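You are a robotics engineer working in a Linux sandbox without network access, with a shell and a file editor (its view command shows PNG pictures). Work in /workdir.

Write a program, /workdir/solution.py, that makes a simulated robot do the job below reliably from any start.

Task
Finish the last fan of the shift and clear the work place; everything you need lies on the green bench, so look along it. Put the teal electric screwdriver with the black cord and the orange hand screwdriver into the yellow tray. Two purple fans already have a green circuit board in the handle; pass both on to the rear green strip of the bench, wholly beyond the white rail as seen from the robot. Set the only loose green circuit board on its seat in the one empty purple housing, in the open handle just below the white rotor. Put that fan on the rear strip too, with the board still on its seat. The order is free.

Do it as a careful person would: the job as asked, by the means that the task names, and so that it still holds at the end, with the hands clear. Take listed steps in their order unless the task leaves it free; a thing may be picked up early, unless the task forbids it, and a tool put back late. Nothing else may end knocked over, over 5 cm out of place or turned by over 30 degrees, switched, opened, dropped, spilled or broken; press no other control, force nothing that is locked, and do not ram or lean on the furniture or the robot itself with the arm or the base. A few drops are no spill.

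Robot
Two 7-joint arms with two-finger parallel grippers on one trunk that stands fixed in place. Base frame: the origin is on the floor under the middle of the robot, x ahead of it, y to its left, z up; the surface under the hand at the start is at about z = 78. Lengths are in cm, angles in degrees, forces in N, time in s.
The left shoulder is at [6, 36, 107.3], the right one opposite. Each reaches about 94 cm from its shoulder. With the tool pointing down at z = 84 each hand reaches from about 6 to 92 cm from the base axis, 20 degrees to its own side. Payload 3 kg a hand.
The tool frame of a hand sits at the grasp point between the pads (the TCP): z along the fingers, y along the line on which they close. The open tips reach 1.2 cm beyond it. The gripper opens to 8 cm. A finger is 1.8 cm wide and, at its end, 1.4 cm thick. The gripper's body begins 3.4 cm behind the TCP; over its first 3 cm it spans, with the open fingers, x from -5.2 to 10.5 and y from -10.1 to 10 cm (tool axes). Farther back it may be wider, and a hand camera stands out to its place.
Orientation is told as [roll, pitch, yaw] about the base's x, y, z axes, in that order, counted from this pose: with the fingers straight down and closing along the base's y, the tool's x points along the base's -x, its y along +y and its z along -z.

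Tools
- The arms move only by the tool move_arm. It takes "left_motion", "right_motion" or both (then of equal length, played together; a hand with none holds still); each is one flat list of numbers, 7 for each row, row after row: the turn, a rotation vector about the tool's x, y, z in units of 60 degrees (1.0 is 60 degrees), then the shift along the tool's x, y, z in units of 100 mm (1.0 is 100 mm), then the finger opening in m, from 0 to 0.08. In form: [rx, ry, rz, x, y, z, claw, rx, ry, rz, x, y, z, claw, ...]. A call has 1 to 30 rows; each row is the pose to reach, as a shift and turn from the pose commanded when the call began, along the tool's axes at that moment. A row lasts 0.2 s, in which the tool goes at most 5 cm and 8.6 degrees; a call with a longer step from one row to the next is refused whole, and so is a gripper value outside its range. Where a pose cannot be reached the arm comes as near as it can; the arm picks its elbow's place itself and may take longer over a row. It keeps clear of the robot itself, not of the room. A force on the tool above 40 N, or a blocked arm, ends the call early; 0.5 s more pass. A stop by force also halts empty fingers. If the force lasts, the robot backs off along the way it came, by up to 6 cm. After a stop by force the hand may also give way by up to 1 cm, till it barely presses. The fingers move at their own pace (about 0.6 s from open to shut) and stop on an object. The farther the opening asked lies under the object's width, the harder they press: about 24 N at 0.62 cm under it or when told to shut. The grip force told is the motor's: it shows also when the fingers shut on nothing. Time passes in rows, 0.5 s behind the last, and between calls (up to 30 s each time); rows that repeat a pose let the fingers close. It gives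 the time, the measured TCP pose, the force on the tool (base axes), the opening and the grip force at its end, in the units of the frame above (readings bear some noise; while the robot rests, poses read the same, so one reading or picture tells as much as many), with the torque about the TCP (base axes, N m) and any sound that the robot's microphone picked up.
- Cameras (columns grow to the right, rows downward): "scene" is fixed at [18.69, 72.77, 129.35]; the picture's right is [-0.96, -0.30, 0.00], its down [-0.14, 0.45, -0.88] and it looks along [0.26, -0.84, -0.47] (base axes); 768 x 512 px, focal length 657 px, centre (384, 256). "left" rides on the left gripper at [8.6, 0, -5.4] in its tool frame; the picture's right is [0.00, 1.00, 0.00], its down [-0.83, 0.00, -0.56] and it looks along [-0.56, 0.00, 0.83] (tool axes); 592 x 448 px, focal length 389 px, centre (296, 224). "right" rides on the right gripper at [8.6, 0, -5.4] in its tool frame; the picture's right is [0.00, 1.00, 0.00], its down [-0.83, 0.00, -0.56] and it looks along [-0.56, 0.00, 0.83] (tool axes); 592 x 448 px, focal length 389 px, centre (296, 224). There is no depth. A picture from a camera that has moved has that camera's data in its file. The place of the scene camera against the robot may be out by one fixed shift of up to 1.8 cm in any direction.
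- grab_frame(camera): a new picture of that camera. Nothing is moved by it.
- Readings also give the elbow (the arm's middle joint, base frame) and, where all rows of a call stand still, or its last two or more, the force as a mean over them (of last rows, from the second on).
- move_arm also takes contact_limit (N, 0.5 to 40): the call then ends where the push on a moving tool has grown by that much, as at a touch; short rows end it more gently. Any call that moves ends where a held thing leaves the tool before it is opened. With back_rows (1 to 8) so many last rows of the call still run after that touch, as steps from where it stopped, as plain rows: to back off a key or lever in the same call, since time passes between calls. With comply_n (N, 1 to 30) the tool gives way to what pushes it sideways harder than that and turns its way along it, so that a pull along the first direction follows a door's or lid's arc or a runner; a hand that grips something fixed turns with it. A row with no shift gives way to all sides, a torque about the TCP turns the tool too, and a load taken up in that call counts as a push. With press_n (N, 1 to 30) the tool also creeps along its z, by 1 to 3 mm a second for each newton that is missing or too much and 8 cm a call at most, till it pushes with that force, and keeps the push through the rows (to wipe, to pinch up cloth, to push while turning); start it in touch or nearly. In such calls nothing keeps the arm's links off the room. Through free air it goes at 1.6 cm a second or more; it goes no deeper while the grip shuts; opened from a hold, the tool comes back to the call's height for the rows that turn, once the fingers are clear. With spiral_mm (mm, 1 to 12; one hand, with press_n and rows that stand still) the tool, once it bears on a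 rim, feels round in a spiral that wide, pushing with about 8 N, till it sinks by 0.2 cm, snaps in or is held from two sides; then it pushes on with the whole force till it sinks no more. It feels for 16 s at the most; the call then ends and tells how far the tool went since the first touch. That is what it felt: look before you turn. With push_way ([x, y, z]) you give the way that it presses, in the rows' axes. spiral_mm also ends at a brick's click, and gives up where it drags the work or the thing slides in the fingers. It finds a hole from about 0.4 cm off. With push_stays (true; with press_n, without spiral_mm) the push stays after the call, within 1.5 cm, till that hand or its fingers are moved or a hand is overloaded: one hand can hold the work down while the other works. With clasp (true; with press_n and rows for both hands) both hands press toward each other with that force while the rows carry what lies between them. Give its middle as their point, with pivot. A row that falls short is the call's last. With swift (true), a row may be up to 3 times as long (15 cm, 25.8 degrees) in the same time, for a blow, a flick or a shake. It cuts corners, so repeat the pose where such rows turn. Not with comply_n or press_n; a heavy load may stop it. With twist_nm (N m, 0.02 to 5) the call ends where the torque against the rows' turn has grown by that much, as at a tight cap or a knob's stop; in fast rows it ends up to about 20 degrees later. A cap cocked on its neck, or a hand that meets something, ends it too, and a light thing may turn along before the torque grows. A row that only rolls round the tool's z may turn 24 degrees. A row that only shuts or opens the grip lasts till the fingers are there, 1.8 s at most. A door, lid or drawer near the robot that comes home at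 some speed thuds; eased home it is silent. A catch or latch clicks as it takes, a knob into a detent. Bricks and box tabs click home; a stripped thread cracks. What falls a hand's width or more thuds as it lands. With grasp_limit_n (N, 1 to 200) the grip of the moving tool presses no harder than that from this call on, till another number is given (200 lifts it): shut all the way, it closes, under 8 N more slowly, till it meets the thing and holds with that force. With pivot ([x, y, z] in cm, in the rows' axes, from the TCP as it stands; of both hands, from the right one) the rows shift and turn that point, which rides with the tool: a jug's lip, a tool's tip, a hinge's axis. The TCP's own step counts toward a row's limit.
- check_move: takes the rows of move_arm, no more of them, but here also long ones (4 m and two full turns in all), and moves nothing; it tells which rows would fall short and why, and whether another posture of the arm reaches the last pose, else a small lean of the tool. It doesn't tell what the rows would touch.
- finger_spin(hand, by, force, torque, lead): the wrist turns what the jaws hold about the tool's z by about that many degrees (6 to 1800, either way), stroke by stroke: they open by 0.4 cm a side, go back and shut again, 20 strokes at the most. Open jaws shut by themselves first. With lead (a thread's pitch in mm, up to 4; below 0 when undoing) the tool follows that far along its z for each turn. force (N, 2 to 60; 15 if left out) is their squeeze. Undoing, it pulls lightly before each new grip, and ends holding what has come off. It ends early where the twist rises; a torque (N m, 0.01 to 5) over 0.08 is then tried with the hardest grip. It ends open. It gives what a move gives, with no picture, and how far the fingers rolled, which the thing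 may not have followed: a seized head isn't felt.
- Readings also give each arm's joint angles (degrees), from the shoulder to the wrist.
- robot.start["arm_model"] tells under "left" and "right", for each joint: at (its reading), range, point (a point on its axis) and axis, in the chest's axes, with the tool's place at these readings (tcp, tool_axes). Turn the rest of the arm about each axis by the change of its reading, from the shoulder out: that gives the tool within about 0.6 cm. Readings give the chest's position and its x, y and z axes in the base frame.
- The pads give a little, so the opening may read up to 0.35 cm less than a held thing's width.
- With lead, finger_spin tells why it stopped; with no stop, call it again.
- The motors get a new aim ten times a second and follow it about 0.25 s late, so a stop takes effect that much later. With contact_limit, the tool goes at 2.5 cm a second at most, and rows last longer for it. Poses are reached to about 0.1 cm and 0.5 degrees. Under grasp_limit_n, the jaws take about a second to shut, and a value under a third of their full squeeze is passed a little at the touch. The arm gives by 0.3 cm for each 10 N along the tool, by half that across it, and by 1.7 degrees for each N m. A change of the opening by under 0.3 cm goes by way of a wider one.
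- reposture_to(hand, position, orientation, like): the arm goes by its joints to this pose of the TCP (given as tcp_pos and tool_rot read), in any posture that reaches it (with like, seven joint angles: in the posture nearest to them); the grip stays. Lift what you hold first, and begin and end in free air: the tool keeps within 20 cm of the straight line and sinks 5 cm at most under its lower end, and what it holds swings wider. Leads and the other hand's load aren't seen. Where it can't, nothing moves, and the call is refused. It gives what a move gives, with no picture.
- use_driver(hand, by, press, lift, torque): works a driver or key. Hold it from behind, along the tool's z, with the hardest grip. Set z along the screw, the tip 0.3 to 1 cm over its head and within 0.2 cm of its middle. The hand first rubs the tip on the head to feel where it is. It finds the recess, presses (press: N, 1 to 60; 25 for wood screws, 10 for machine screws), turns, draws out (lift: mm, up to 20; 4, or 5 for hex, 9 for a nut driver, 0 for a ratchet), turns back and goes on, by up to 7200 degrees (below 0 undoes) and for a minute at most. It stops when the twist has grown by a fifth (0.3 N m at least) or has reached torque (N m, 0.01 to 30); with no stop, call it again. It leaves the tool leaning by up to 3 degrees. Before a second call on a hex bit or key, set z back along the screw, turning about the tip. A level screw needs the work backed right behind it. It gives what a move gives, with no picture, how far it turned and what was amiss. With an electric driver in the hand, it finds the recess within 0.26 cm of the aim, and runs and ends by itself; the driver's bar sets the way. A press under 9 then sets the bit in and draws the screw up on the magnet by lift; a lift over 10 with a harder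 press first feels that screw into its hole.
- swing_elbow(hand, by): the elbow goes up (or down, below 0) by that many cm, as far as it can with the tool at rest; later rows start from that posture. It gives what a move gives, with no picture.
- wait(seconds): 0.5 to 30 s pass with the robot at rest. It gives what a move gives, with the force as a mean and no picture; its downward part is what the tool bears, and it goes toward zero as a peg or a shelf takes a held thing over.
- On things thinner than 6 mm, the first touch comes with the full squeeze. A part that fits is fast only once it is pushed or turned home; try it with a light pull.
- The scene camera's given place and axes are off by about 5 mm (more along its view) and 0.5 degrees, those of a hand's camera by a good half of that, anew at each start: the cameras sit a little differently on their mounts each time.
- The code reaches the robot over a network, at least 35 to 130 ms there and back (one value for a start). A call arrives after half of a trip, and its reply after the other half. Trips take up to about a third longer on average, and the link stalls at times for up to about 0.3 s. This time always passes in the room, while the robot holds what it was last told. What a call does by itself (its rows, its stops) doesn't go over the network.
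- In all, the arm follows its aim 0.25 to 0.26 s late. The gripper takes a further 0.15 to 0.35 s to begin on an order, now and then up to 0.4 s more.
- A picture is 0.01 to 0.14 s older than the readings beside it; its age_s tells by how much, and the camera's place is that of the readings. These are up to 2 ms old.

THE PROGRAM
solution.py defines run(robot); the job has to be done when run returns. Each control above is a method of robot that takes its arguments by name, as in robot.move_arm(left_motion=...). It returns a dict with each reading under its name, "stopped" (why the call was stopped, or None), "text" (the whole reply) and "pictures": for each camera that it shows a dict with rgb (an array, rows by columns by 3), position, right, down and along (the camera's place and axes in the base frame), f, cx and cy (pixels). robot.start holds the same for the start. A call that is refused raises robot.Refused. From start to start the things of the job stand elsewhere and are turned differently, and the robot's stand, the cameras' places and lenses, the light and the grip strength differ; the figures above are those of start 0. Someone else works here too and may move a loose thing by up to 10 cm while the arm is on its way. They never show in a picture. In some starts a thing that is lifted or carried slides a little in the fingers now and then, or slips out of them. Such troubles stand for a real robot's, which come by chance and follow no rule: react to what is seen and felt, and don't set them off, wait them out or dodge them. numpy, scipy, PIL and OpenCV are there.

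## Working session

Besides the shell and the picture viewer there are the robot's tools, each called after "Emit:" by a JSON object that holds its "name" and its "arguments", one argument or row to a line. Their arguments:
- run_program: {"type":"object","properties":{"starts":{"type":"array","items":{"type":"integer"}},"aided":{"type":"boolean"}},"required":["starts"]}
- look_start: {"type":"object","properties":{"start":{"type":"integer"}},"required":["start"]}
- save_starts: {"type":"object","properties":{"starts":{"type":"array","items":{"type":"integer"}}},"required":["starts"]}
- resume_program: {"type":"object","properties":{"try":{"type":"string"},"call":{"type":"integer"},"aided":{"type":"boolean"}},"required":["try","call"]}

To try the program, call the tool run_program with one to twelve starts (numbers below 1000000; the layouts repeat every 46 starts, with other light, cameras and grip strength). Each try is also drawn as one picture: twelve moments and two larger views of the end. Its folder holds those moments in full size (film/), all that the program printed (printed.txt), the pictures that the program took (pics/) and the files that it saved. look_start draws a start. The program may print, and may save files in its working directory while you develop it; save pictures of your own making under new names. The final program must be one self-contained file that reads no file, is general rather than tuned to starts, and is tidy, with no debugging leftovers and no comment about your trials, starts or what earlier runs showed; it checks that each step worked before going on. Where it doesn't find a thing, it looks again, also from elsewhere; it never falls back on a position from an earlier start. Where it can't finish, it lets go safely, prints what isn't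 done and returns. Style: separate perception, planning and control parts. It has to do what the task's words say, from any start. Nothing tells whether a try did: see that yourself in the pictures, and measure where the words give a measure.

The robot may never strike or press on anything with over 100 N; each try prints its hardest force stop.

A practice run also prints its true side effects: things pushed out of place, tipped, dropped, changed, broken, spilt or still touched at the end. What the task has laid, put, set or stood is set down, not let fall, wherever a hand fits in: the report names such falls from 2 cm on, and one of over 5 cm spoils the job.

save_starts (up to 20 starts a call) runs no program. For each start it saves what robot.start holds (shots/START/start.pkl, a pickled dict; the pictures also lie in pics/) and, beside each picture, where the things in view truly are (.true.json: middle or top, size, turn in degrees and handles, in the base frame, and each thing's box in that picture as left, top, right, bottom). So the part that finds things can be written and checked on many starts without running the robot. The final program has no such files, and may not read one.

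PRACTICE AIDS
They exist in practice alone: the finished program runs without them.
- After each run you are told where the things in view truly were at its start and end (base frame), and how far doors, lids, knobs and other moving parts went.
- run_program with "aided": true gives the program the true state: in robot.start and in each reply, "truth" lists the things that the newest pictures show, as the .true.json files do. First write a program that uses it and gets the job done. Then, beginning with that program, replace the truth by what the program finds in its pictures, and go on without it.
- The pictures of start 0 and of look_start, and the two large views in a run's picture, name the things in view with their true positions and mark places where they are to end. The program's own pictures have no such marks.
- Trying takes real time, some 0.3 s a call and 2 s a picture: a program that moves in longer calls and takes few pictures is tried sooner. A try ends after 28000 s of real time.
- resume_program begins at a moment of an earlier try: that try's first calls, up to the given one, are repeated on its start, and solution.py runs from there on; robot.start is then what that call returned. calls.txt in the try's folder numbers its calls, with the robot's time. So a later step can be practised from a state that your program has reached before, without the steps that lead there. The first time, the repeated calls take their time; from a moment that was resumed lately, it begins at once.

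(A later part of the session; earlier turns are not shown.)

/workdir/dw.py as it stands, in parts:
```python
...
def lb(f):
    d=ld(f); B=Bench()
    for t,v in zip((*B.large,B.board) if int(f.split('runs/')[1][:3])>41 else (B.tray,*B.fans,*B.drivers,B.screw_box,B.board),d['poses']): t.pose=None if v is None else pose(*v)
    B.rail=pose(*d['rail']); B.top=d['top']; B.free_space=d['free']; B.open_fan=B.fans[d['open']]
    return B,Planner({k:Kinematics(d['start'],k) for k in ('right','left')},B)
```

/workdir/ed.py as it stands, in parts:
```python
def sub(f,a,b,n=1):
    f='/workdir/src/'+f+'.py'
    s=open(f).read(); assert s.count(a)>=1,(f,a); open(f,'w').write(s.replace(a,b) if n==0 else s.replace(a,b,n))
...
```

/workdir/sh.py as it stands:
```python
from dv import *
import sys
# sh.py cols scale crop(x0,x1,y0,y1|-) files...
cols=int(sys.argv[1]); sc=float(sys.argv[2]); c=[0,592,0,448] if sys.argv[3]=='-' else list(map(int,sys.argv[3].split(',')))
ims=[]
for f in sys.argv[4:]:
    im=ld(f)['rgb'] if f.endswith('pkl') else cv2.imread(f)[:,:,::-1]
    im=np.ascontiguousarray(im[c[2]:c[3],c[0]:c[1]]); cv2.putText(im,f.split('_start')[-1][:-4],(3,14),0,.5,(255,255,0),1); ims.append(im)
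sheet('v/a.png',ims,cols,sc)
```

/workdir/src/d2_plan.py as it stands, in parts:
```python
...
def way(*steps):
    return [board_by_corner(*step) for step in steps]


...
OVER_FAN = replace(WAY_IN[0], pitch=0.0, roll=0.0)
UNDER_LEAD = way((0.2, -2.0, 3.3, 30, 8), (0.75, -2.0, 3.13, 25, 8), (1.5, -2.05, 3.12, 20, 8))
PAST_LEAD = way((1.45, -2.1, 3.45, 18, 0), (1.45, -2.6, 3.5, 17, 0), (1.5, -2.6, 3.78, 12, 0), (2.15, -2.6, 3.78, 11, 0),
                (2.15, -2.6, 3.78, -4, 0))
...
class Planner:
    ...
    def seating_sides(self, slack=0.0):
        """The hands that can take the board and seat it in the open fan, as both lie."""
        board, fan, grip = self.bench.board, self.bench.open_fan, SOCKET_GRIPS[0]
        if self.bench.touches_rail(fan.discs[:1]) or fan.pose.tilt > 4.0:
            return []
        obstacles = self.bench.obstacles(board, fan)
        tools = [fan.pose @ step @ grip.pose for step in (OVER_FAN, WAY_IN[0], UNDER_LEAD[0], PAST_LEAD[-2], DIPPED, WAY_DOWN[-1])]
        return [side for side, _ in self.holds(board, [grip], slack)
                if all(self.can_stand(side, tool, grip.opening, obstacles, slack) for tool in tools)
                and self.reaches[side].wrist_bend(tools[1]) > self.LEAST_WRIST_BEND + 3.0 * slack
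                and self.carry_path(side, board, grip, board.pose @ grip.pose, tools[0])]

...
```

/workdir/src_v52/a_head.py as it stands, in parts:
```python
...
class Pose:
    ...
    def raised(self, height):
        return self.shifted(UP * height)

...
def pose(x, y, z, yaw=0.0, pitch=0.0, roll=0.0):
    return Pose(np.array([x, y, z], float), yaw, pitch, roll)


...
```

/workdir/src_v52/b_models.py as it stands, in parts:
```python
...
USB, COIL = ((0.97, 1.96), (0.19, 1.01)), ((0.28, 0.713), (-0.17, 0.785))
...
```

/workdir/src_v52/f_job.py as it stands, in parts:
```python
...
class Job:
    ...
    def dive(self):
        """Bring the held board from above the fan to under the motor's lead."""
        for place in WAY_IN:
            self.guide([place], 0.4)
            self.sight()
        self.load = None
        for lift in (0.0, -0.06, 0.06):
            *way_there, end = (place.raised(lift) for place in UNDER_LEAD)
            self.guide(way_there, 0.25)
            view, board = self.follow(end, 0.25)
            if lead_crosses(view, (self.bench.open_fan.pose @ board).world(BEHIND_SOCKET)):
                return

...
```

View /workdir/v/a.png

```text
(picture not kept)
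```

```bash
cd /workdir; cat runs/055_start163/log.txt | cut -c1-175 | awk '/electric screwdriver into/{f=1} f' | grep -v "yellow tray fit0.[0-9]*(.*moved 0.[0-5]" | head -50
```

```text
 475 > pursue  electric screwdriver into the tray 
 481    confirm v31 electric screwdriver fit0.72(90.19 26.08 78.00|-82.8 0.0 0.0) moved 0.7
 493 > bring  electric screwdriver(90.19 26.08 78.00|-82.8 0.0 0.0) left g(-0.55 -0.23 2.59|0.0 -0.0 18.0) -> (63.19 14.08 78.00|-82.8 -0.0 0.0)
 501    still v32 0.41 (0.09 0.14 0.00|0.4 -0.0 0.0)
 509    carry n 17 z 84.2..86.6 mid [76.0, 21.0, 87.0] w 5.25
 584    STOP left (63.17 14.58 83.56|-82.9 0.1 17.8) F 3 stopped in row 2 (left hand): the force on the tool changed by as much as was asked; the commanded pose now li
 584  ! bring Touched the held thing met something on its way down
 584    TROUBLE Touched the held thing met something on its way down (63.17 14.58 83.56|-82.9 0.1 17.8) [30, 28, -10, 124, -18, 13, -44]
 585    carry n 17 z 86.2..88.6 mid [77.0, 21.0, 89.0] w 5.25
 614    release at (89.71 26.68 80.68|-82.7 -0.3 18.1) w 5.25 F 2.7
 617    release at (88.86 26.67 83.47|-82.8 -0.2 18.1) w 6.16 F 0.1
 625    confirm v34 electric screwdriver fit0.70(90.05 26.18 78.00|-81.8 0.0 0.0) moved 0.2
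 635 > bring  electric screwdriver(90.05 26.18 78.00|-81.8 0.0 0.0) left g(-0.55 -0.23 2.59|0.0 -0.0 18.0) -> (63.05 14.18 78.00|-81.8 -0.0 0.0)
 640    still v35 0.41 (0.02 0.13 0.00|1.1 -0.0 0.0)
 649    carry n 17 z 84.2..86.6 mid [76.0, 21.0, 87.0] w 5.23
 722    STOP left (65.92 16.27 85.34|-81.6 -0.2 18.0) F 1 stopped in row 17 (left hand): the held thing left the tool; the commanded pose is now the measured one
 722  ! bring Slipped the held thing left the fingers
 722    TROUBLE Slipped the held thing left the fingers (65.92 16.27 85.34|-81.6 -0.2 18.0) [23, 28, -5, 120, -20, 16, -45]
 722    release at (65.92 16.27 85.34|-81.6 -0.2 18.0) w 0.01 F 1.2
 729    confirm v37 electric screwdriver fit0.46(68.24 18.02 78.00|-68.8 0.0 0.0) moved 3.0
 736    fit_leaning_driver electric screwdriver [v37 v38 v39] (68.24 18.02 78.00|-68.8 0.0 0.0) => fit0.28(68.18 18.22 78.53|-64.0 7.9 0.0)
 754 > bring  electric screwdriver(68.18 18.22 78.53|-64.0 7.9 0.0) left g(-4.90 0.00 1.90|0.0 -0.0 0.0) -> (62.18 12.22 78.00|-94.0 -0.0 0.0)
 764    still v40 0.18 (0.02 0.01 0.00|-0.1 0.0 0.0)
 771    STOP left (66.41 22.10 83.46|-64.2 8.1 0.0) F 1 stopped in row 2 (left hand): the force on the tool changed by as much as was asked; the commanded pose now li
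 771  ! bring Touched stopped in row 2 (left hand): the force on the tool changed by as much as was asked; the commanded pose now lies on the row's line, as far along as th
 771    TROUBLE Touched stopped in row 2 (left hand): the force on the tool changed by as much as was asked; the commanded pose now lies on the row's line, as far a (66.41 22.
 771    release at (66.41 22.10 83.46|-64.2 8.1 0.0) w 6.04 F 1.4
 781    confirm v42 electric screwdriver fit0.47(67.85 17.75 78.00|-65.2 0.0 0.0) moved 0.8
 789    fit_leaning_driver electric screwdriver [v42 v43 v44] (67.85 17.75 78.00|-65.2 0.0 0.0) => fit0.41(67.85 17.49 79.31|-64.9 3.0 0.0)
 814 > bring  electric screwdriver(67.85 17.49 79.31|-64.9 3.0 0.0) left g(-4.90 0.00 2.50|0.0 -0.0 0.0) -> (61.85 11.49 78.00|-94.9 -0.0 0.0)
 825    still v45 0.28 (0.13 0.00 0.01|0.9 0.0 -0.1)
 838    carry n 9 z 82.7..85.1 mid [64.0, 19.0, 84.0] w 5.4
 870    STOP left (63.58 18.19 84.17|-83.8 -0.3 1.0) F 3 stopped in row 7 (left hand): the force on the tool changed by as much as was asked; the commanded pose now li
 870  ! bring Touched stopped in row 7 (left hand): the force on the tool changed by as much as was asked; the commanded pose now lies on the row's line, as far along as th
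 870    TROUBLE Touched stopped in row 7 (left hand): the force on the tool changed by as much as was asked; the commanded pose now lies on the row's line, as far a (63.58 18.
 871    carry n 6 z 86.6..86.9 mid [65.0, 20.0, 87.0] w 5.4
 882    STOP left (65.92 21.75 82.94|-64.8 3.1 0.3) F 1 stopped in row 2 (left hand): the force on the tool changed by as much as was asked; the commanded pose now li
 882    release at (65.92 21.75 82.94|-64.8 3.1 0.3) w 4.97 F 1.4
 885    release at (65.91 21.75 85.69|-65.3 3.0 0.3) w 5.83 F 0.9
 893    confirm v47 electric screwdriver fit0.53(68.49 16.82 78.00|-66.1 0.0 0.0) moved 1.6
 901    fit_leaning_driver electric screwdriver [v47 v48 v49] (68.49 16.82 78.00|-66.1 0.0 0.0) => fit0.33(68.83 17.11 78.59|-65.2 4.7 0.0)
 920 > bring  electric screwdriver(68.83 17.11 78.59|-65.2 4.7 0.0) left g(-4.90 0.00 1.90|0.0 -0.0 0.0) -> (62.83 8.11 78.00|-65.2 -0.0 0.0)
 930    still v50 0.16 (0.11 -0.17 0.01|-2.1 0.0 0.2)
 941    carry n 7 z 82.1..84.5 mid [64.0, 17.0, 84.0] w 5.24
 953    STOP left (62.68 15.09 83.66|-64.5 -0.2 0.4) F 4 stopped in row 6 (left hand): the force on the tool changed by as much as was asked; the commanded pose now li
 953  ! bring Touched stopped in row 6 (left hand): the force on the tool changed by as much as was asked; the commanded pose now lies on the row's line, as far along as th
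 953    TROUBLE Touched stopped in row 6 (left hand): the force on the tool changed by as much as was asked; the commanded pose now lies on the row's line, as far a (62.68 15.
 953    carry n 6 z 86.3..86.7 mid [65.0, 19.0, 87.0] w 5.17
 966    STOP left (66.84 21.24 81.19|-64.7 4.2 0.0) F 2 stopped in row 2 (left hand): the force on the tool changed by as much as was asked; the commanded pose now li
 966    release at (66.84 21.24 81.19|-64.7 4.2 0.0) w 5.13 F 1.8
```

```bash
cd /workdir; ls runs/055_start163/b*; grep -n "SCREW_BOX = " -A14 src/b_models.py; cat src/c2_search.py; python - <<'E'
from dw import *
import glob
B,P=lb('runs/055_start163/b31.pkl')
for t in B.large: print(t.model.name, t.pose and np.round(t.pose.values,1))
im=np.dstack([(B.free_space>0)*200,(B.top>0)*120,B.green*200]).astype(np.uint8)
im=cv2.resize(im[::-1,::-1],(592,448),interpolation=0); cv2.imwrite('v/m_start.png',im)
E
R=runs/055_start163; python sh.py 4 0.8 - $R/v{1,2,3,4,5,6,37}.pkl v/m_start.png
```

```text
runs/055_start163/b100.pkl
runs/055_start163/b108.pkl
runs/055_start163/b11.pkl
runs/055_start163/b113.pkl
runs/055_start163/b118.pkl
runs/055_start163/b123.pkl
runs/055_start163/b128.pkl
runs/055_start163/b133.pkl
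runs/055_start163/b138.pkl
runs/055_start163/b14.pkl
runs/055_start163/b151.pkl
runs/055_start163/b156.pkl
runs/055_start163/b161.pkl
runs/055_start163/b166.pkl
runs/055_start163/b171.pkl
runs/055_start163/b176.pkl
runs/055_start163/b179.pkl
runs/055_start163/b18.pkl
runs/055_start163/b190.pkl
runs/055_start163/b193.pkl
runs/055_start163/b196.pkl
runs/055_start163/b199.pkl
runs/055_start163/b202.pkl
runs/055_start163/b205.pkl
runs/055_start163/b208.pkl
runs/055_start163/b21.pkl
runs/055_start163/b23.pkl
runs/055_start163/b26.pkl
runs/055_start163/b31.pkl
runs/055_start163/b34.pkl
runs/055_start163/b39.pkl
runs/055_start163/b44.pkl
runs/055_start163/b49.pkl
runs/055_start163/b54.pkl
runs/055_start163/b59.pkl
runs/055_start163/b72.pkl
340:SCREW_BOX = Model(
341-    "box of screws",
342-    patches=[
343-        area("drab", (-4.2, 4.2), (-7.0, 7.0), 2.8, 1.2, 3.0), area("busy", (-3.5, 3.5), (-6.5, 6.5), 2.5, 1.5),
344-        *(area("bench", (x - 0.2, x + 0.2), (-7.0, 7.0), 2.0, 1.2, 0.5) for x in (-5.4, 5.4)),
345-        *(area("bench", (-4.0, 4.0), (y - 0.2, y + 0.2), 2.0, 1.2, 0.5) for y in (-8.2, 8.2)),
346-    ],
347-    edges=[],
348-    anchor=hoop("drab", (0.0, 0.0), 0.0, 2.8, 1),
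349-    grain=1.5,
350-    outline=[(x, y, 1.7, 3.0) for x in np.linspace(-3.1, 3.1, 4) for y in np.linspace(-6.0, 6.0, 7)],
351-)
352-


def agreement(model, views, places):
    """How well the pictures agree, from 0 to 1, with a model at each (x, y, z, yaw, pitch, roll)."""
    points = np.vstack([patch.points for patch in model.patches])
    turns = Rotation.from_euler("ZYX", places[:, 3:], degrees=True).as_matrix()
    world = points @ turns.transpose(0, 2, 1) + places[:, None, :3]
    ends = np.cumsum([len(patch.points) for patch in model.patches])
    total, seen = np.full(world.shape[:2], 0.004, np.float32), np.full(world.shape[:2], 0.01, np.float32)
    for view in views:
        near = np.flatnonzero(view.shows(world[:, ::12]).any(axis=1))
        rows, columns = view.indices(view.project(world[near]))
        clear = view.clear[rows, columns]
        values = [view.layers[patch.layer][rows[:, end - len(patch.points):end], columns[:, end - len(patch.points):end]]
                  for patch, end in zip(model.patches, ends)]
        total[near] += np.hstack(values) * clear
        seen[near] += clear
    weights = np.concatenate([np.full(len(patch.points), patch.weight / len(patch.points)) for patch in model.patches])
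    return (total / seen) @ weights / weights.sum()


def seeds(model, views, level, allowed):
    """Places of the model at rest on a level that put its anchor on a pixel of its colour."""
    anchor = model.rest.world(model.anchor.points[0])
    spots = []
    for view in views:
        rows, columns = np.nonzero((view.layers[model.anchor.layer] > 0.6) & view.clear)
        spots.append(view.onto_level(np.c_[columns, rows], level + anchor[2])[:, :2])
    spots = np.unique(np.round(np.vstack(spots) / model.grain), axis=0) * model.grain
    spots = spots[allowed(spots)] if len(spots) else spots
    turned = [pose(0, 0, level, yaw) @ pose(*-anchor[:2], 0.0) @ model.rest for yaw in range(0, 360, 12)]
    return np.vstack([np.pad(spots, ((0, 0), (0, 4))) + place.values for place in turned])


def climb(model, views, place, freedom=FLAT):
    """The best agreement near a place, and where it is."""
    moves = np.array(list(product(*[(0.0, -1.0, 1.0) if free else (0.0,) for free in freedom])))
    for size in (0.5,) * int(freedom.sum()) + (0.25, 0.25, 0.25, 0.12, 0.12):
        places = place + moves * size * np.repeat([model.grain, 10.0], 3)
        scores = agreement(model, views, places)
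        place = places[scores.argmax()]
    return float(scores.max()), pose(*place)


def search(model, views, allowed, count=1, level=BENCH_Z, margin=0.0):
    """The poses of a model's best separate matches; allowed(points) picks where to look."""
    places = seeds(model, views, level, allowed)
    if not len(places):
        return []
    scores = np.concatenate([agreement(model, views, part) for part in np.array_split(places, len(places) // 3000 + 1)])
    found = []
    for _ in range(count + 4):
        if scores.max() <= 0.0:
            break
        place = places[scores.argmax()]
        found.append(climb(model, views, place))
        scores[(np.linalg.norm(places[:, :2] - place[:2], axis=1) < 4.0 * model.grain)
               & (np.abs(wrap(places[:, 3] - place[3])) < 40.0)] = 0.0
    matches = []
    for score, place in sorted(found, key=lambda match: -match[0]):
        anchor = place.world(model.anchor.points)
        is_new = all(np.linalg.norm(anchor - other.world(model.anchor.points)) > 5.0 for other in matches)
        if score > model.pass_mark + margin and is_new and allowed(anchor[:, :2]).all():
            matches.append(place)
    return matches[:count]
yellow tray [65.5 44.5 78.  -1.   0.   0. ]
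box of screws [77.1 14.2 78.  81.9  0.   0. ]
fan [84.7  4.8 78.  57.5  0.   0. ]
fan [ 38.1 -27.9  78.   89.7   0.    0. ]
fan [ 38.4 -15.9  78.   89.7   0.    0. ]
hand screwdriver [ 60.5  42.   78.  103.1   0.    0. ]
electric screwdriver [ 90.2  26.1  78.  -82.8   0.    0. ]
```

View /workdir/v/a.png

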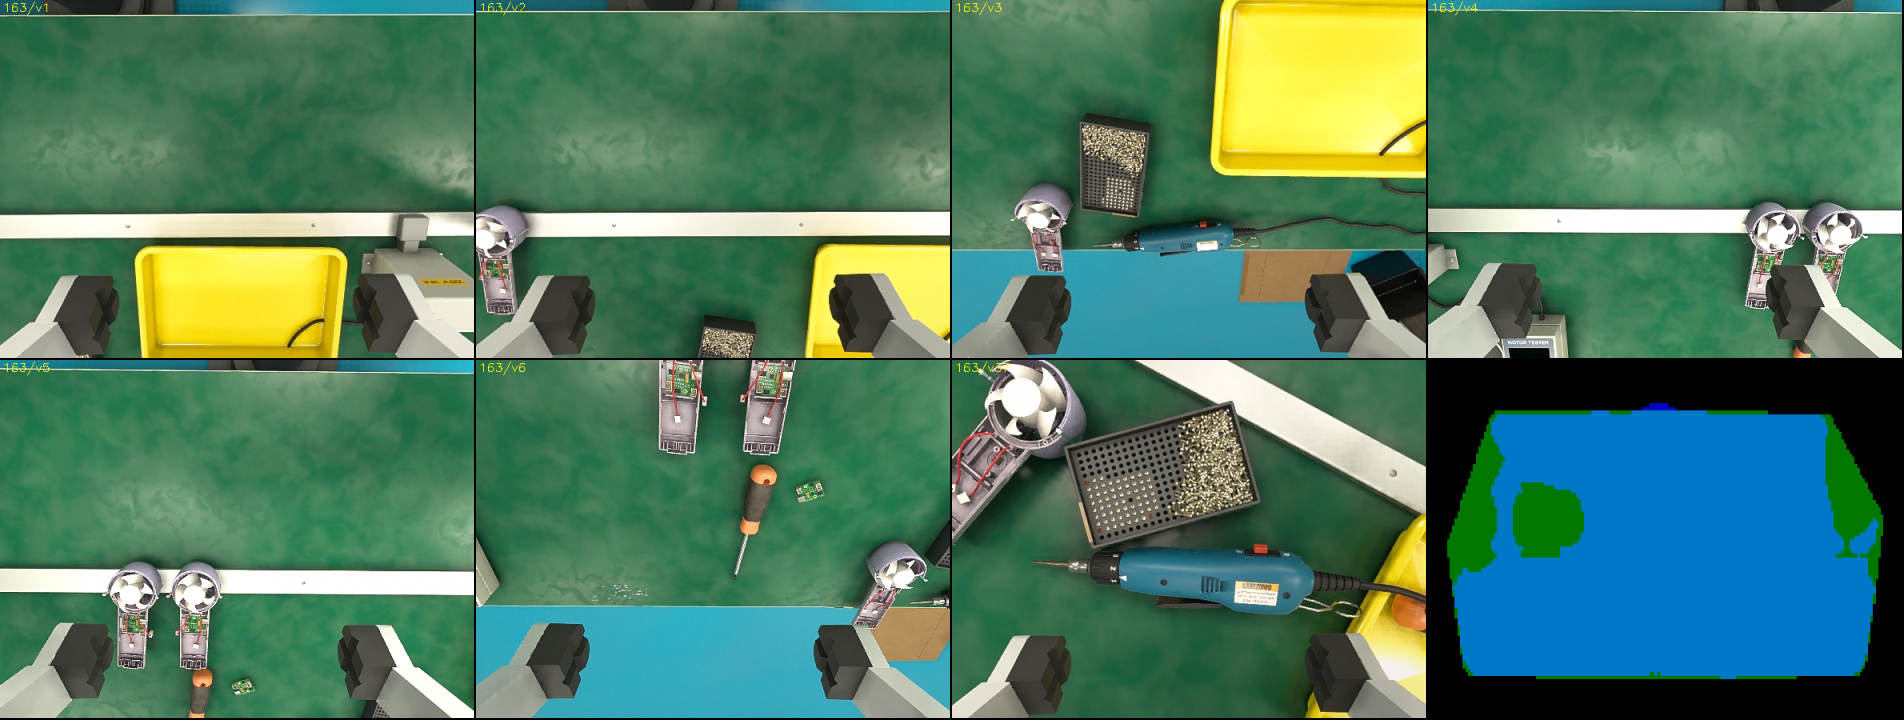

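```bash
cd /workdir; R=runs/055_start163; head -8 $R/printed.txt | cut -c1-150; awk '$2>495 && $2<730' $R/calls.txt | cut -c1-40 | tr '\n' ';'; ls $R/pics | sed -n '1,400p' | grep png | tr '\n' ' ' | cut -c1-1500; ls $R/film
```

```text
board onto its seat: the held thing left the fingers
board onto its seat: no hand has a way to move the fan
last fan onto the rear strip: its board is not seated
electric screwdriver into the tray: the held thing met something on its way down
electric screwdriver into the tray: the held thing left the fingers
electric screwdriver into the tray: stopped in row 2 (left hand): the force on the tool changed by as much as was asked; the commanded pose now lies o
electric screwdriver into the tray: stopped in row 7 (left hand): the force on the tool changed by as much as was asked; the commanded pose now lies o
electric screwdriver into the tray: stopped in row 6 (left hand): the force on the tool changed by as much as was asked; the commanded pose now lies o
193 497.1 s move_arm;194 497.1 s grab_frame;195 499.4 s move_arm;196 499.4 s grab_frame;197 504.1 s move_arm;198 506.0 s move_arm;199 506.1 s grab_frame;200 527.0 s move_arm;201 527.1 s grab_frame;202 529.2 s move_arm;203 531.2 s move_arm;204 533.8 s move_arm;205 533.9 s grab_frame;206 537.5 s move_arm;207 537.5 s grab_frame;208 539.8 s move_arm;209 539.8 s grab_frame;210 544.5 s move_arm;211 546.5 s move_arm;212 546.5 s grab_frame;213 570.0 s move_arm;214 570.1 s grab_frame;215 572.6 s move_arm;216 573.6 s move_arm;217 574.6 s move_arm;218 575.5 s move_arm;219 576.9 s move_arm;220 577.9 s move_arm;221 579.6 s move_arm;222 581.0 s move_arm;223 582.5 s move_arm;224 585.4 s move_arm;225 586.9 s move_arm;226 589.4 s move_arm;227 592.0 s move_arm;228 593.8 s move_arm;229 595.5 s move_arm;230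 597.3 s move_arm;231 599.9 s move_arm;232 599.9 s grab_frame;233 603.6 s move_arm;234 603.7 s grab_frame;235 605.9 s move_arm;236 606.0 s grab_frame;237 610.6 s move_arm;238 612.6 s move_arm;239 612.6 s grab_frame;240 631.3 s move_arm;241 631.4 s grab_frame;242 633.9 s move_arm;243 634.8 s move_arm;244 635.8 s move_arm;245 636.8 s move_arm;246 638.3 s move_arm;247 639.3 s move_arm;248 640.3 s move_arm;249 641.2 s move_arm;250 642.8 s move_arm;251 644.2 s move_arm;252 646.0 s move_arm;253 650.2 s move_arm;254 652.4 s move_arm;255 656.0 s move_arm;256 659.2 s move_arm;257 661.0 s move_arm;258 663.7 s move_arm;259 665.7 s move_arm;260 668.3 s move_arm;261 668.3 s grab_frame;262 671.9 s move_arm;263 671.9 s grab_frame;264 674.3 s move_arm;265 674.3 s grab_frame;266 679.0 s move_arm;267 681.0 s move_arm;268 681.0 s grab_frame;269 698.2 s move_arm;270 698.3 s grab_frame;271 700.8 s move_arm;272 701.8 s move_arm;273 702.7 s move_arm;274 703.7 s move_arm;275 705.2 s move_arm;276 706.2 s move_arm;277 708.0 s move_arm;278 709.3 s move_arm;279 711.0 s move_arm;280 715.0 s move_arm;281 716.4 s move_arm;282 719.9 s move_arm;283 722.7 s move_arm;284 724.5 s move_arm;285 726.2 s move_arm;286 728.0 s move_arm;000_left.png 000_right.png 000_scene.png 004_left.png 006_left.png 009_left.png 013_right.png 015_right.png 018_right.png 022_right.png 028_right.png 031_right.png 035_right.png 038_right.png 041_right.png 062_right.png 064_right.png 067_right.png 085_right.png 087_right.png 090_right.png 096_left.png 1000_left.png 1002_left.png 1005_left.png 1007_left.png 1009_left.png 1013_left.png 1015_left.png 1017_left.png 1020_left.png 1022_left.png 1024_left.png 1027_left.png 1029_left.png 1031_left.png 109_left.png 113_left.png 118_left.png 121_left.png 127_right.png 150_left.png 153_left.png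 155_left.png 177_left.png 179_left.png 181_left.png 184_left.png 187_left.png 208_left.png 210_left.png 212_left.png 229_left.png 231_left.png 233_left.png 236_left.png 239_left.png 243_left.png 245_left.png 247_left.png 250_left.png 253_left.png 271_left.png 274_left.png 276_left.png 279_left.png 281_left.png 302_left.png 305_left.png 307_left.png 310_left.png 312_left.png 331_left.png 333_left.png 335_left.png 338_left.png 341_left.png 359_left.png 362_left.png 365_left.png 367_left.png 370_left.png 372_left.png 374_left.png 377_right.png 379_right.png 381_right.png 383_right.png 387_right.png 389_right.png 406_right.png 408_right.png 412_right.png 415_right.png 417_right.png 419_right.png 421_right.png 423_right.png 425_right.png 427_right.png 448_right.png 452_right.png 461_right.png 464_right.png 473_right.png 483_right.png 501_right.png 505_right.png 509_right.png 513_right.png 517_right.pn
00_0s.png
01_84s.png
02_124s.png
03_206s.png
04_322s.png
05_465s.png
06_762s.png
07_993s.png
08_1240s.png
09_1527s.png
10_1785s.png
11_2170s.png
```

```bash
cd /workdir; R=runs/055_start163; python sh.py 3 0.8 0,768,0,512 $R/film/0{0,3,4,5,6,7}*.png; cp v/a.png v/b.png; python sh.py 3 0.9 - $R/v{23,30,31,33,34,36}.pkl; awk '/board onto its seat/{f=1} f' $R/log.txt | head -28 | cut -c1-170
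```

```text
 290 > pursue  board onto its seat 
 295    confirm v17 fan fit0.99(88.21 3.05 78.00|82.0 0.0 0.0) moved 0.0
 298    board_on_fan v17 fan(88.21 3.05 78.00|82.0 0.0 0.0) => None
 302    confirm v18 circuit board fit0.99(71.89 -11.07 78.44|-61.4 12.0 0.0) moved 0.0
 316 > bring  fan(88.21 3.05 78.00|82.0 0.0 0.0) left g(0.00 4.80 3.30|-116.0 -14.0 0.0) -> (67.21 0.05 78.00|7.0 -0.0 0.0)
 331    still v19 0.70 (-0.09 -0.01 0.00|0.3 -0.0 0.0)
 340    carry n 20 z 83.5..83.5 mid [75.0, 4.0, 84.0] w 6.96
 350    STOP left (79.23 3.84 83.94|-53.0 -14.3 0.2) F 6 stopped in row 6 (left hand): the held thing left the tool; the commanded pose is now the measured one
 350  ! bring Slipped the held thing left the fingers
 350    TROUBLE Slipped the held thing left the fingers (79.23 3.84 83.94|-53.0 -14.3 0.2) [15, 57, 11, 69, -3, 42, -31]
 350    release at (79.23 3.84 83.94|-53.0 -14.3 0.2) w 0.49 F 5.8
 360    confirm v20 fan fit0.97(84.71 4.80 78.00|57.5 0.0 0.0) moved 3.4
 361    board_on_fan v20 fan(84.71 4.80 78.00|57.5 0.0 0.0) => None
 369    confirm v21 circuit board fit0.97(71.91 -11.06 78.44|-61.2 12.0 0.0) moved 0.0
 370 > bring  fan(84.71 4.80 78.00|57.5 0.0 0.0) None
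 370  ! bring Impasse no hand has a way to move the fan
 370 > pursue  last fan onto the rear strip 
 370 > pursue  hand screwdriver into the tray 
 378    confirm v22 yellow tray fit0.57(65.49 44.52 78.00|-0.6 0.0 0.0) moved 0.4
 383    confirm v23 hand screwdriver fit0.65(77.99 -19.34 78.00|-9.1 0.0 0.0) moved 0.5
 387 > bring  hand screwdriver(77.99 -19.34 78.00|-9.1 0.0 0.0) right g(-4.30 0.00 1.90|180.0 -0.0 0.0) -> (68.99 -16.34 78.00|-9.1 -0.0 0.0)
 397    still v24 0.46 (-0.05 -0.05 0.00|0.7 -0.0 0.0)
 406    carry n 7 z 82.1..82.1 mid [69.0, -17.0, 82.0] w 3.2
 412    release at (64.63 -15.58 80.14|171.0 0.1 -0.3) w 3.2 F 1.0
 424    confirm v25 yellow tray fit0.51(65.49 44.51 78.00|-0.6 0.0 0.0) moved 0.0
 428    confirm v26 hand screwdriver fit0.72(68.81 -16.11 78.00|-7.9 0.0 0.0) moved 0.3
 428 > bring  hand screwdriver(68.81 -16.11 78.00|-7.9 0.0 0.0) left g(-4.30 0.00 1.90|180.0 -0.0 0.0) -> (60.26 41.86 78.30|104.8 -0.0 0.0)
 431    still v27 0.45 (-0.02 -0.03 0.00|-0.0 -0.0 0.0)
```

View /workdir/v/b.png

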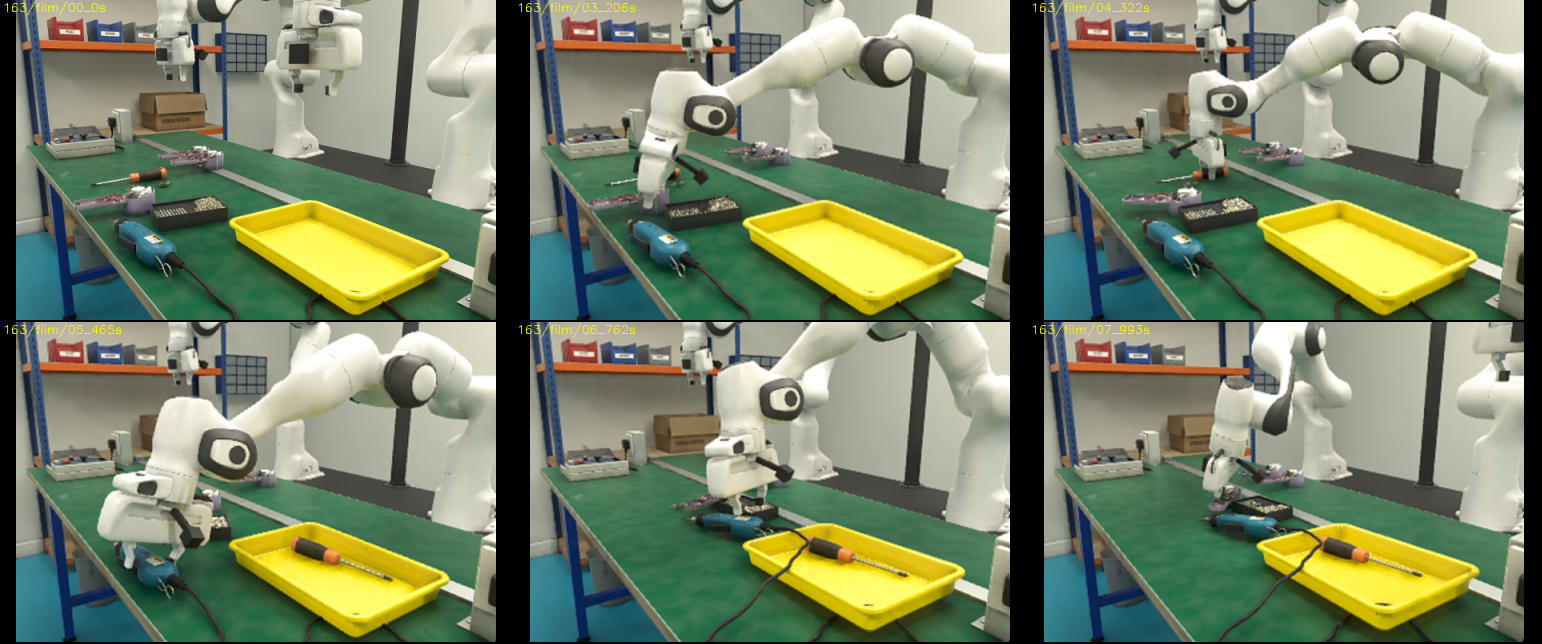

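View /workdir/v/a.png

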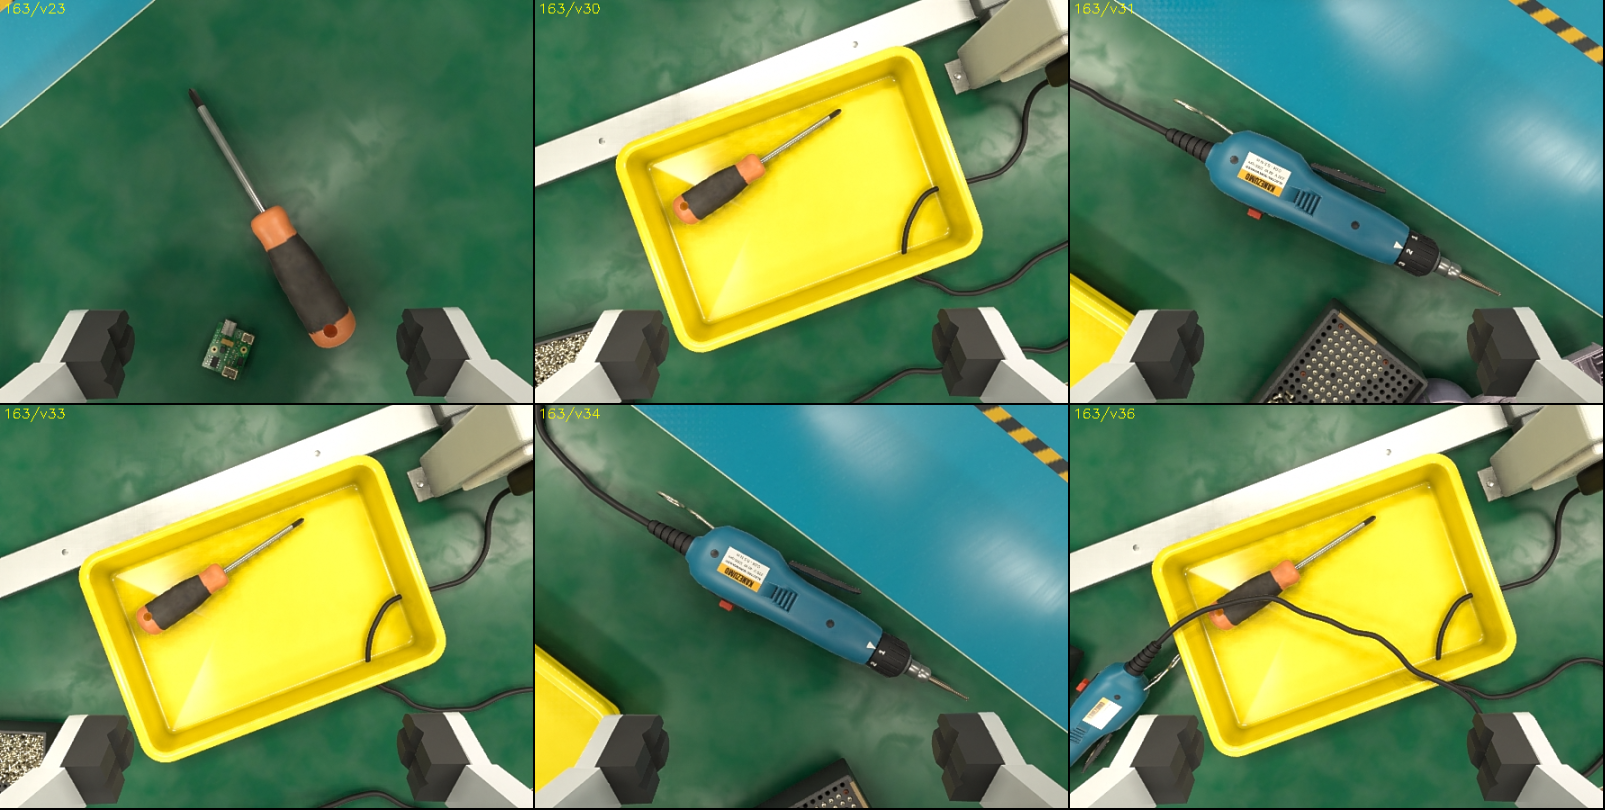

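```bash
cd /workdir; cp -r src src_v55; cat > /tmp/e.py <<'E'
import sys; sys.path.insert(0,'/workdir')
from ed import *
sub('d2_plan','''UNDER_LEAD = way((0.2, -2.0, 3.3, 30, 8), (0.75, -2.0, 3.13, 25, 8), (1.5, -2.05, 3.12, 20, 8))
''','''# Should the lead catch on the white socket, the board tries lower, then rolls further so that its USB socket lifts the lead.
WAYS_UNDER_LEAD = [way((0.2, -2.0, z + 0.18, 30, 8), (0.75, -2.0, z + 0.01, 25, roll), (1.5, -2.05, z, 20, roll))
                   for z, roll in ((3.12, 8), (3.06, 8), (3.06, 12))]
''')
sub('d2_plan','UNDER_LEAD[0], PAST','WAYS_UNDER_LEAD[0][0], PAST')
sub('f_job','''        for lift in (0.0, -0.06, 0.06):
            *way_there, end = (place.raised(lift) for place in UNDER_LEAD)
''','''        for *way_there, end in WAYS_UNDER_LEAD:
''')
E
python /tmp/e.py; grep -n "UNDER_LEAD" src/*.py dev_log.py | cut -c1-150; sed -n 1,60p dev_log.py | cut -c1-170; grep -n "^def snap_outline" -A28 src/c1_fit.py
```

```text
src/d2_plan.py:23:WAYS_UNDER_LEAD = [way((0.2, -2.0, z + 0.18, 30, 8), (0.75, -2.0, z + 0.01, 25, roll), (1.5, -2.05, z, 20, roll))
src/d2_plan.py:205:        tools = [fan.pose @ step @ grip.pose for step in (OVER_FAN, WAY_IN[0], WAYS_UNDER_LEAD[0][0], PAST_LEAD[-2], DIPPED, WAY_DO
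src/f_job.py:281:        for *way_there, end in WAYS_UNDER_LEAD:


import pickle as _pk, time as _time, traceback as _tb
_LOG=open('log.txt','w'); _T0=_time.time(); _N=[0]; _TR={}
def log(*a): print('%4.0f'%(_time.time()-_T0),*a,file=_LOG,flush=True)
def fmt(p):
    if isinstance(p,Pose): return '(%.2f %.2f %.2f|%.1f %.1f %.1f)'%(*p.pos,p.yaw,p.pitch,p.roll)
    if isinstance(p,Fit): return 'fit%.2f'%p.support+fmt(p.pose)
    if isinstance(p,Thing): return p.model.name+(fmt(p.pose) if p.pose else '?')
    if isinstance(p,Grip): return 'g'+fmt(p.pose)
    if isinstance(p,Transfer): return f'{p.side} {fmt(p.grip)} -> {fmt(p.goal)}'
    if isinstance(p,View): return 'v%s'%getattr(p,'n','')
    if isinstance(p,(list,tuple)): return '['+' '.join(fmt(q) for q in p[:3])+(f' ..{len(p)}]' if len(p)>3 else ']')
    if isinstance(p,float): return '%.2f'%p
    if isinstance(p,(Arm,Job,Bench,Planner)): return getattr(p,'side','')
    if isinstance(p,Model): return p.name
    if isinstance(p,np.ndarray): return ''
    if callable(p): return ''
    return str(p)
def _trace(owner,name,before=False):
    f=getattr(owner,name) if owner else globals()[name]
    def g(*a,**k):
        t=' '.join(fmt(x) for x in a)
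        if before: log('>',name,t)
        try: r=f(*a,**k)
        except Exception as e:
            log(' !',name,type(e).__name__,str(e)[:150]); raise
        if not before: log('  ',name,t,'=>',fmt(r))
        return r
    setattr(owner,name,g) if owner else globals().__setitem__(name,g)
_pic=Arm.picture
def _picture(arm):
    grab=arm.robot.grab_frame; got=[]
    class R:
        def grab_frame(s,**k): got.append(grab(**k)); return got[0]
    rob=arm.robot; arm.robot=R()
    try: v=_pic(arm)
    finally: arm.robot=rob
    p=got[0]['pictures'][arm.side]; _N[0]+=1; v.n=_N[0]
    d={k:np.array(p[k]) for k in ['position','right','down','along','f','cx','cy']}
    d.update(jpg=cv2.imencode('.png',np.asarray(p['rgb']))[1],truth=got[0].get('truth'),side=arm.side,width=arm.width,tool=v.tool.values.tolist(),mount=arm.mount.copy())
    _pk.dump(d,open('v%d.pkl'%_N[0],'wb'))
    return v
Arm.picture=_picture
_rel=Arm.release
def _release(arm,*a):
    log('   release at',fmt(arm.tool),'w',arm.width,'F',arm.force.__round__(1)); _rel(arm,*a)
Arm.release=_release
_car=Arm.carry
def _carry(arm,path):
    log('   carry n',len(path),'z %.1f..%.1f'%(min(p.pos[2] for p in path),max(p.pos[2] for p in path)),'mid',path[len(path)//2].pos.round().tolist(),'w',arm.width); _car
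Arm.carry=_carry
_si=Thing.still_in
def _still(th,v):
    f=fit_outline(th.model.edges,[v],th.pose); log('   still',fmt(v),'%.2f'%f.support,fmt(th.pose.inverse()@f.pose)); return _si(th,v)
Thing.still_in=_still
_cf=Bench.fit_near
def _confirm(b,th,v,g):
    r=_cf(b,th,v,g); log('   confirm',fmt(v),th.model.name,fmt(r),'moved %.1f'%(distance(g,r.pose) if r else -1)); return r
Bench.fit_near=_confirm
84:def snap_outline(edges, views, places, radius, freedom=FLAT, tries=3):
85-    """The best fit within a radius of any of these poses, from the few shifts at which the edges show most contrast."""
86-    steps = np.arange(-radius, radius + 0.01, 0.08)
87-    shifts = np.stack([*np.meshgrid(steps, steps), np.zeros((len(steps),) * 2)], axis=-1)
88-    contrast = np.zeros((len(places), *shifts.shape[:2]))
89-    for (place, scores), view, edge in product(zip(places, contrast), views, edges):
90-        inner, outer = (view.sample(edge.layer, view.project(place.world(edge.points + side * edge.normals) + shifts[:, :, None]))
91-                        for side in (0.05, -0.05))
92-        scores += np.clip(inner - outer, -0.15, 0.15).sum(axis=-1)
93-    peaks = np.argwhere(contrast == ndimage.maximum_filter(contrast, (3, 5, 5)))
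94-    peaks = peaks[np.argsort(-contrast[tuple(peaks.T)])[:tries]]
95-    starts = [places[k].shifted(shifts[row, column]) for k, row, column in peaks]
96-    return max((fit_outline(edges, views, start, freedom) for start in starts), key=lambda fit: fit.support)
```

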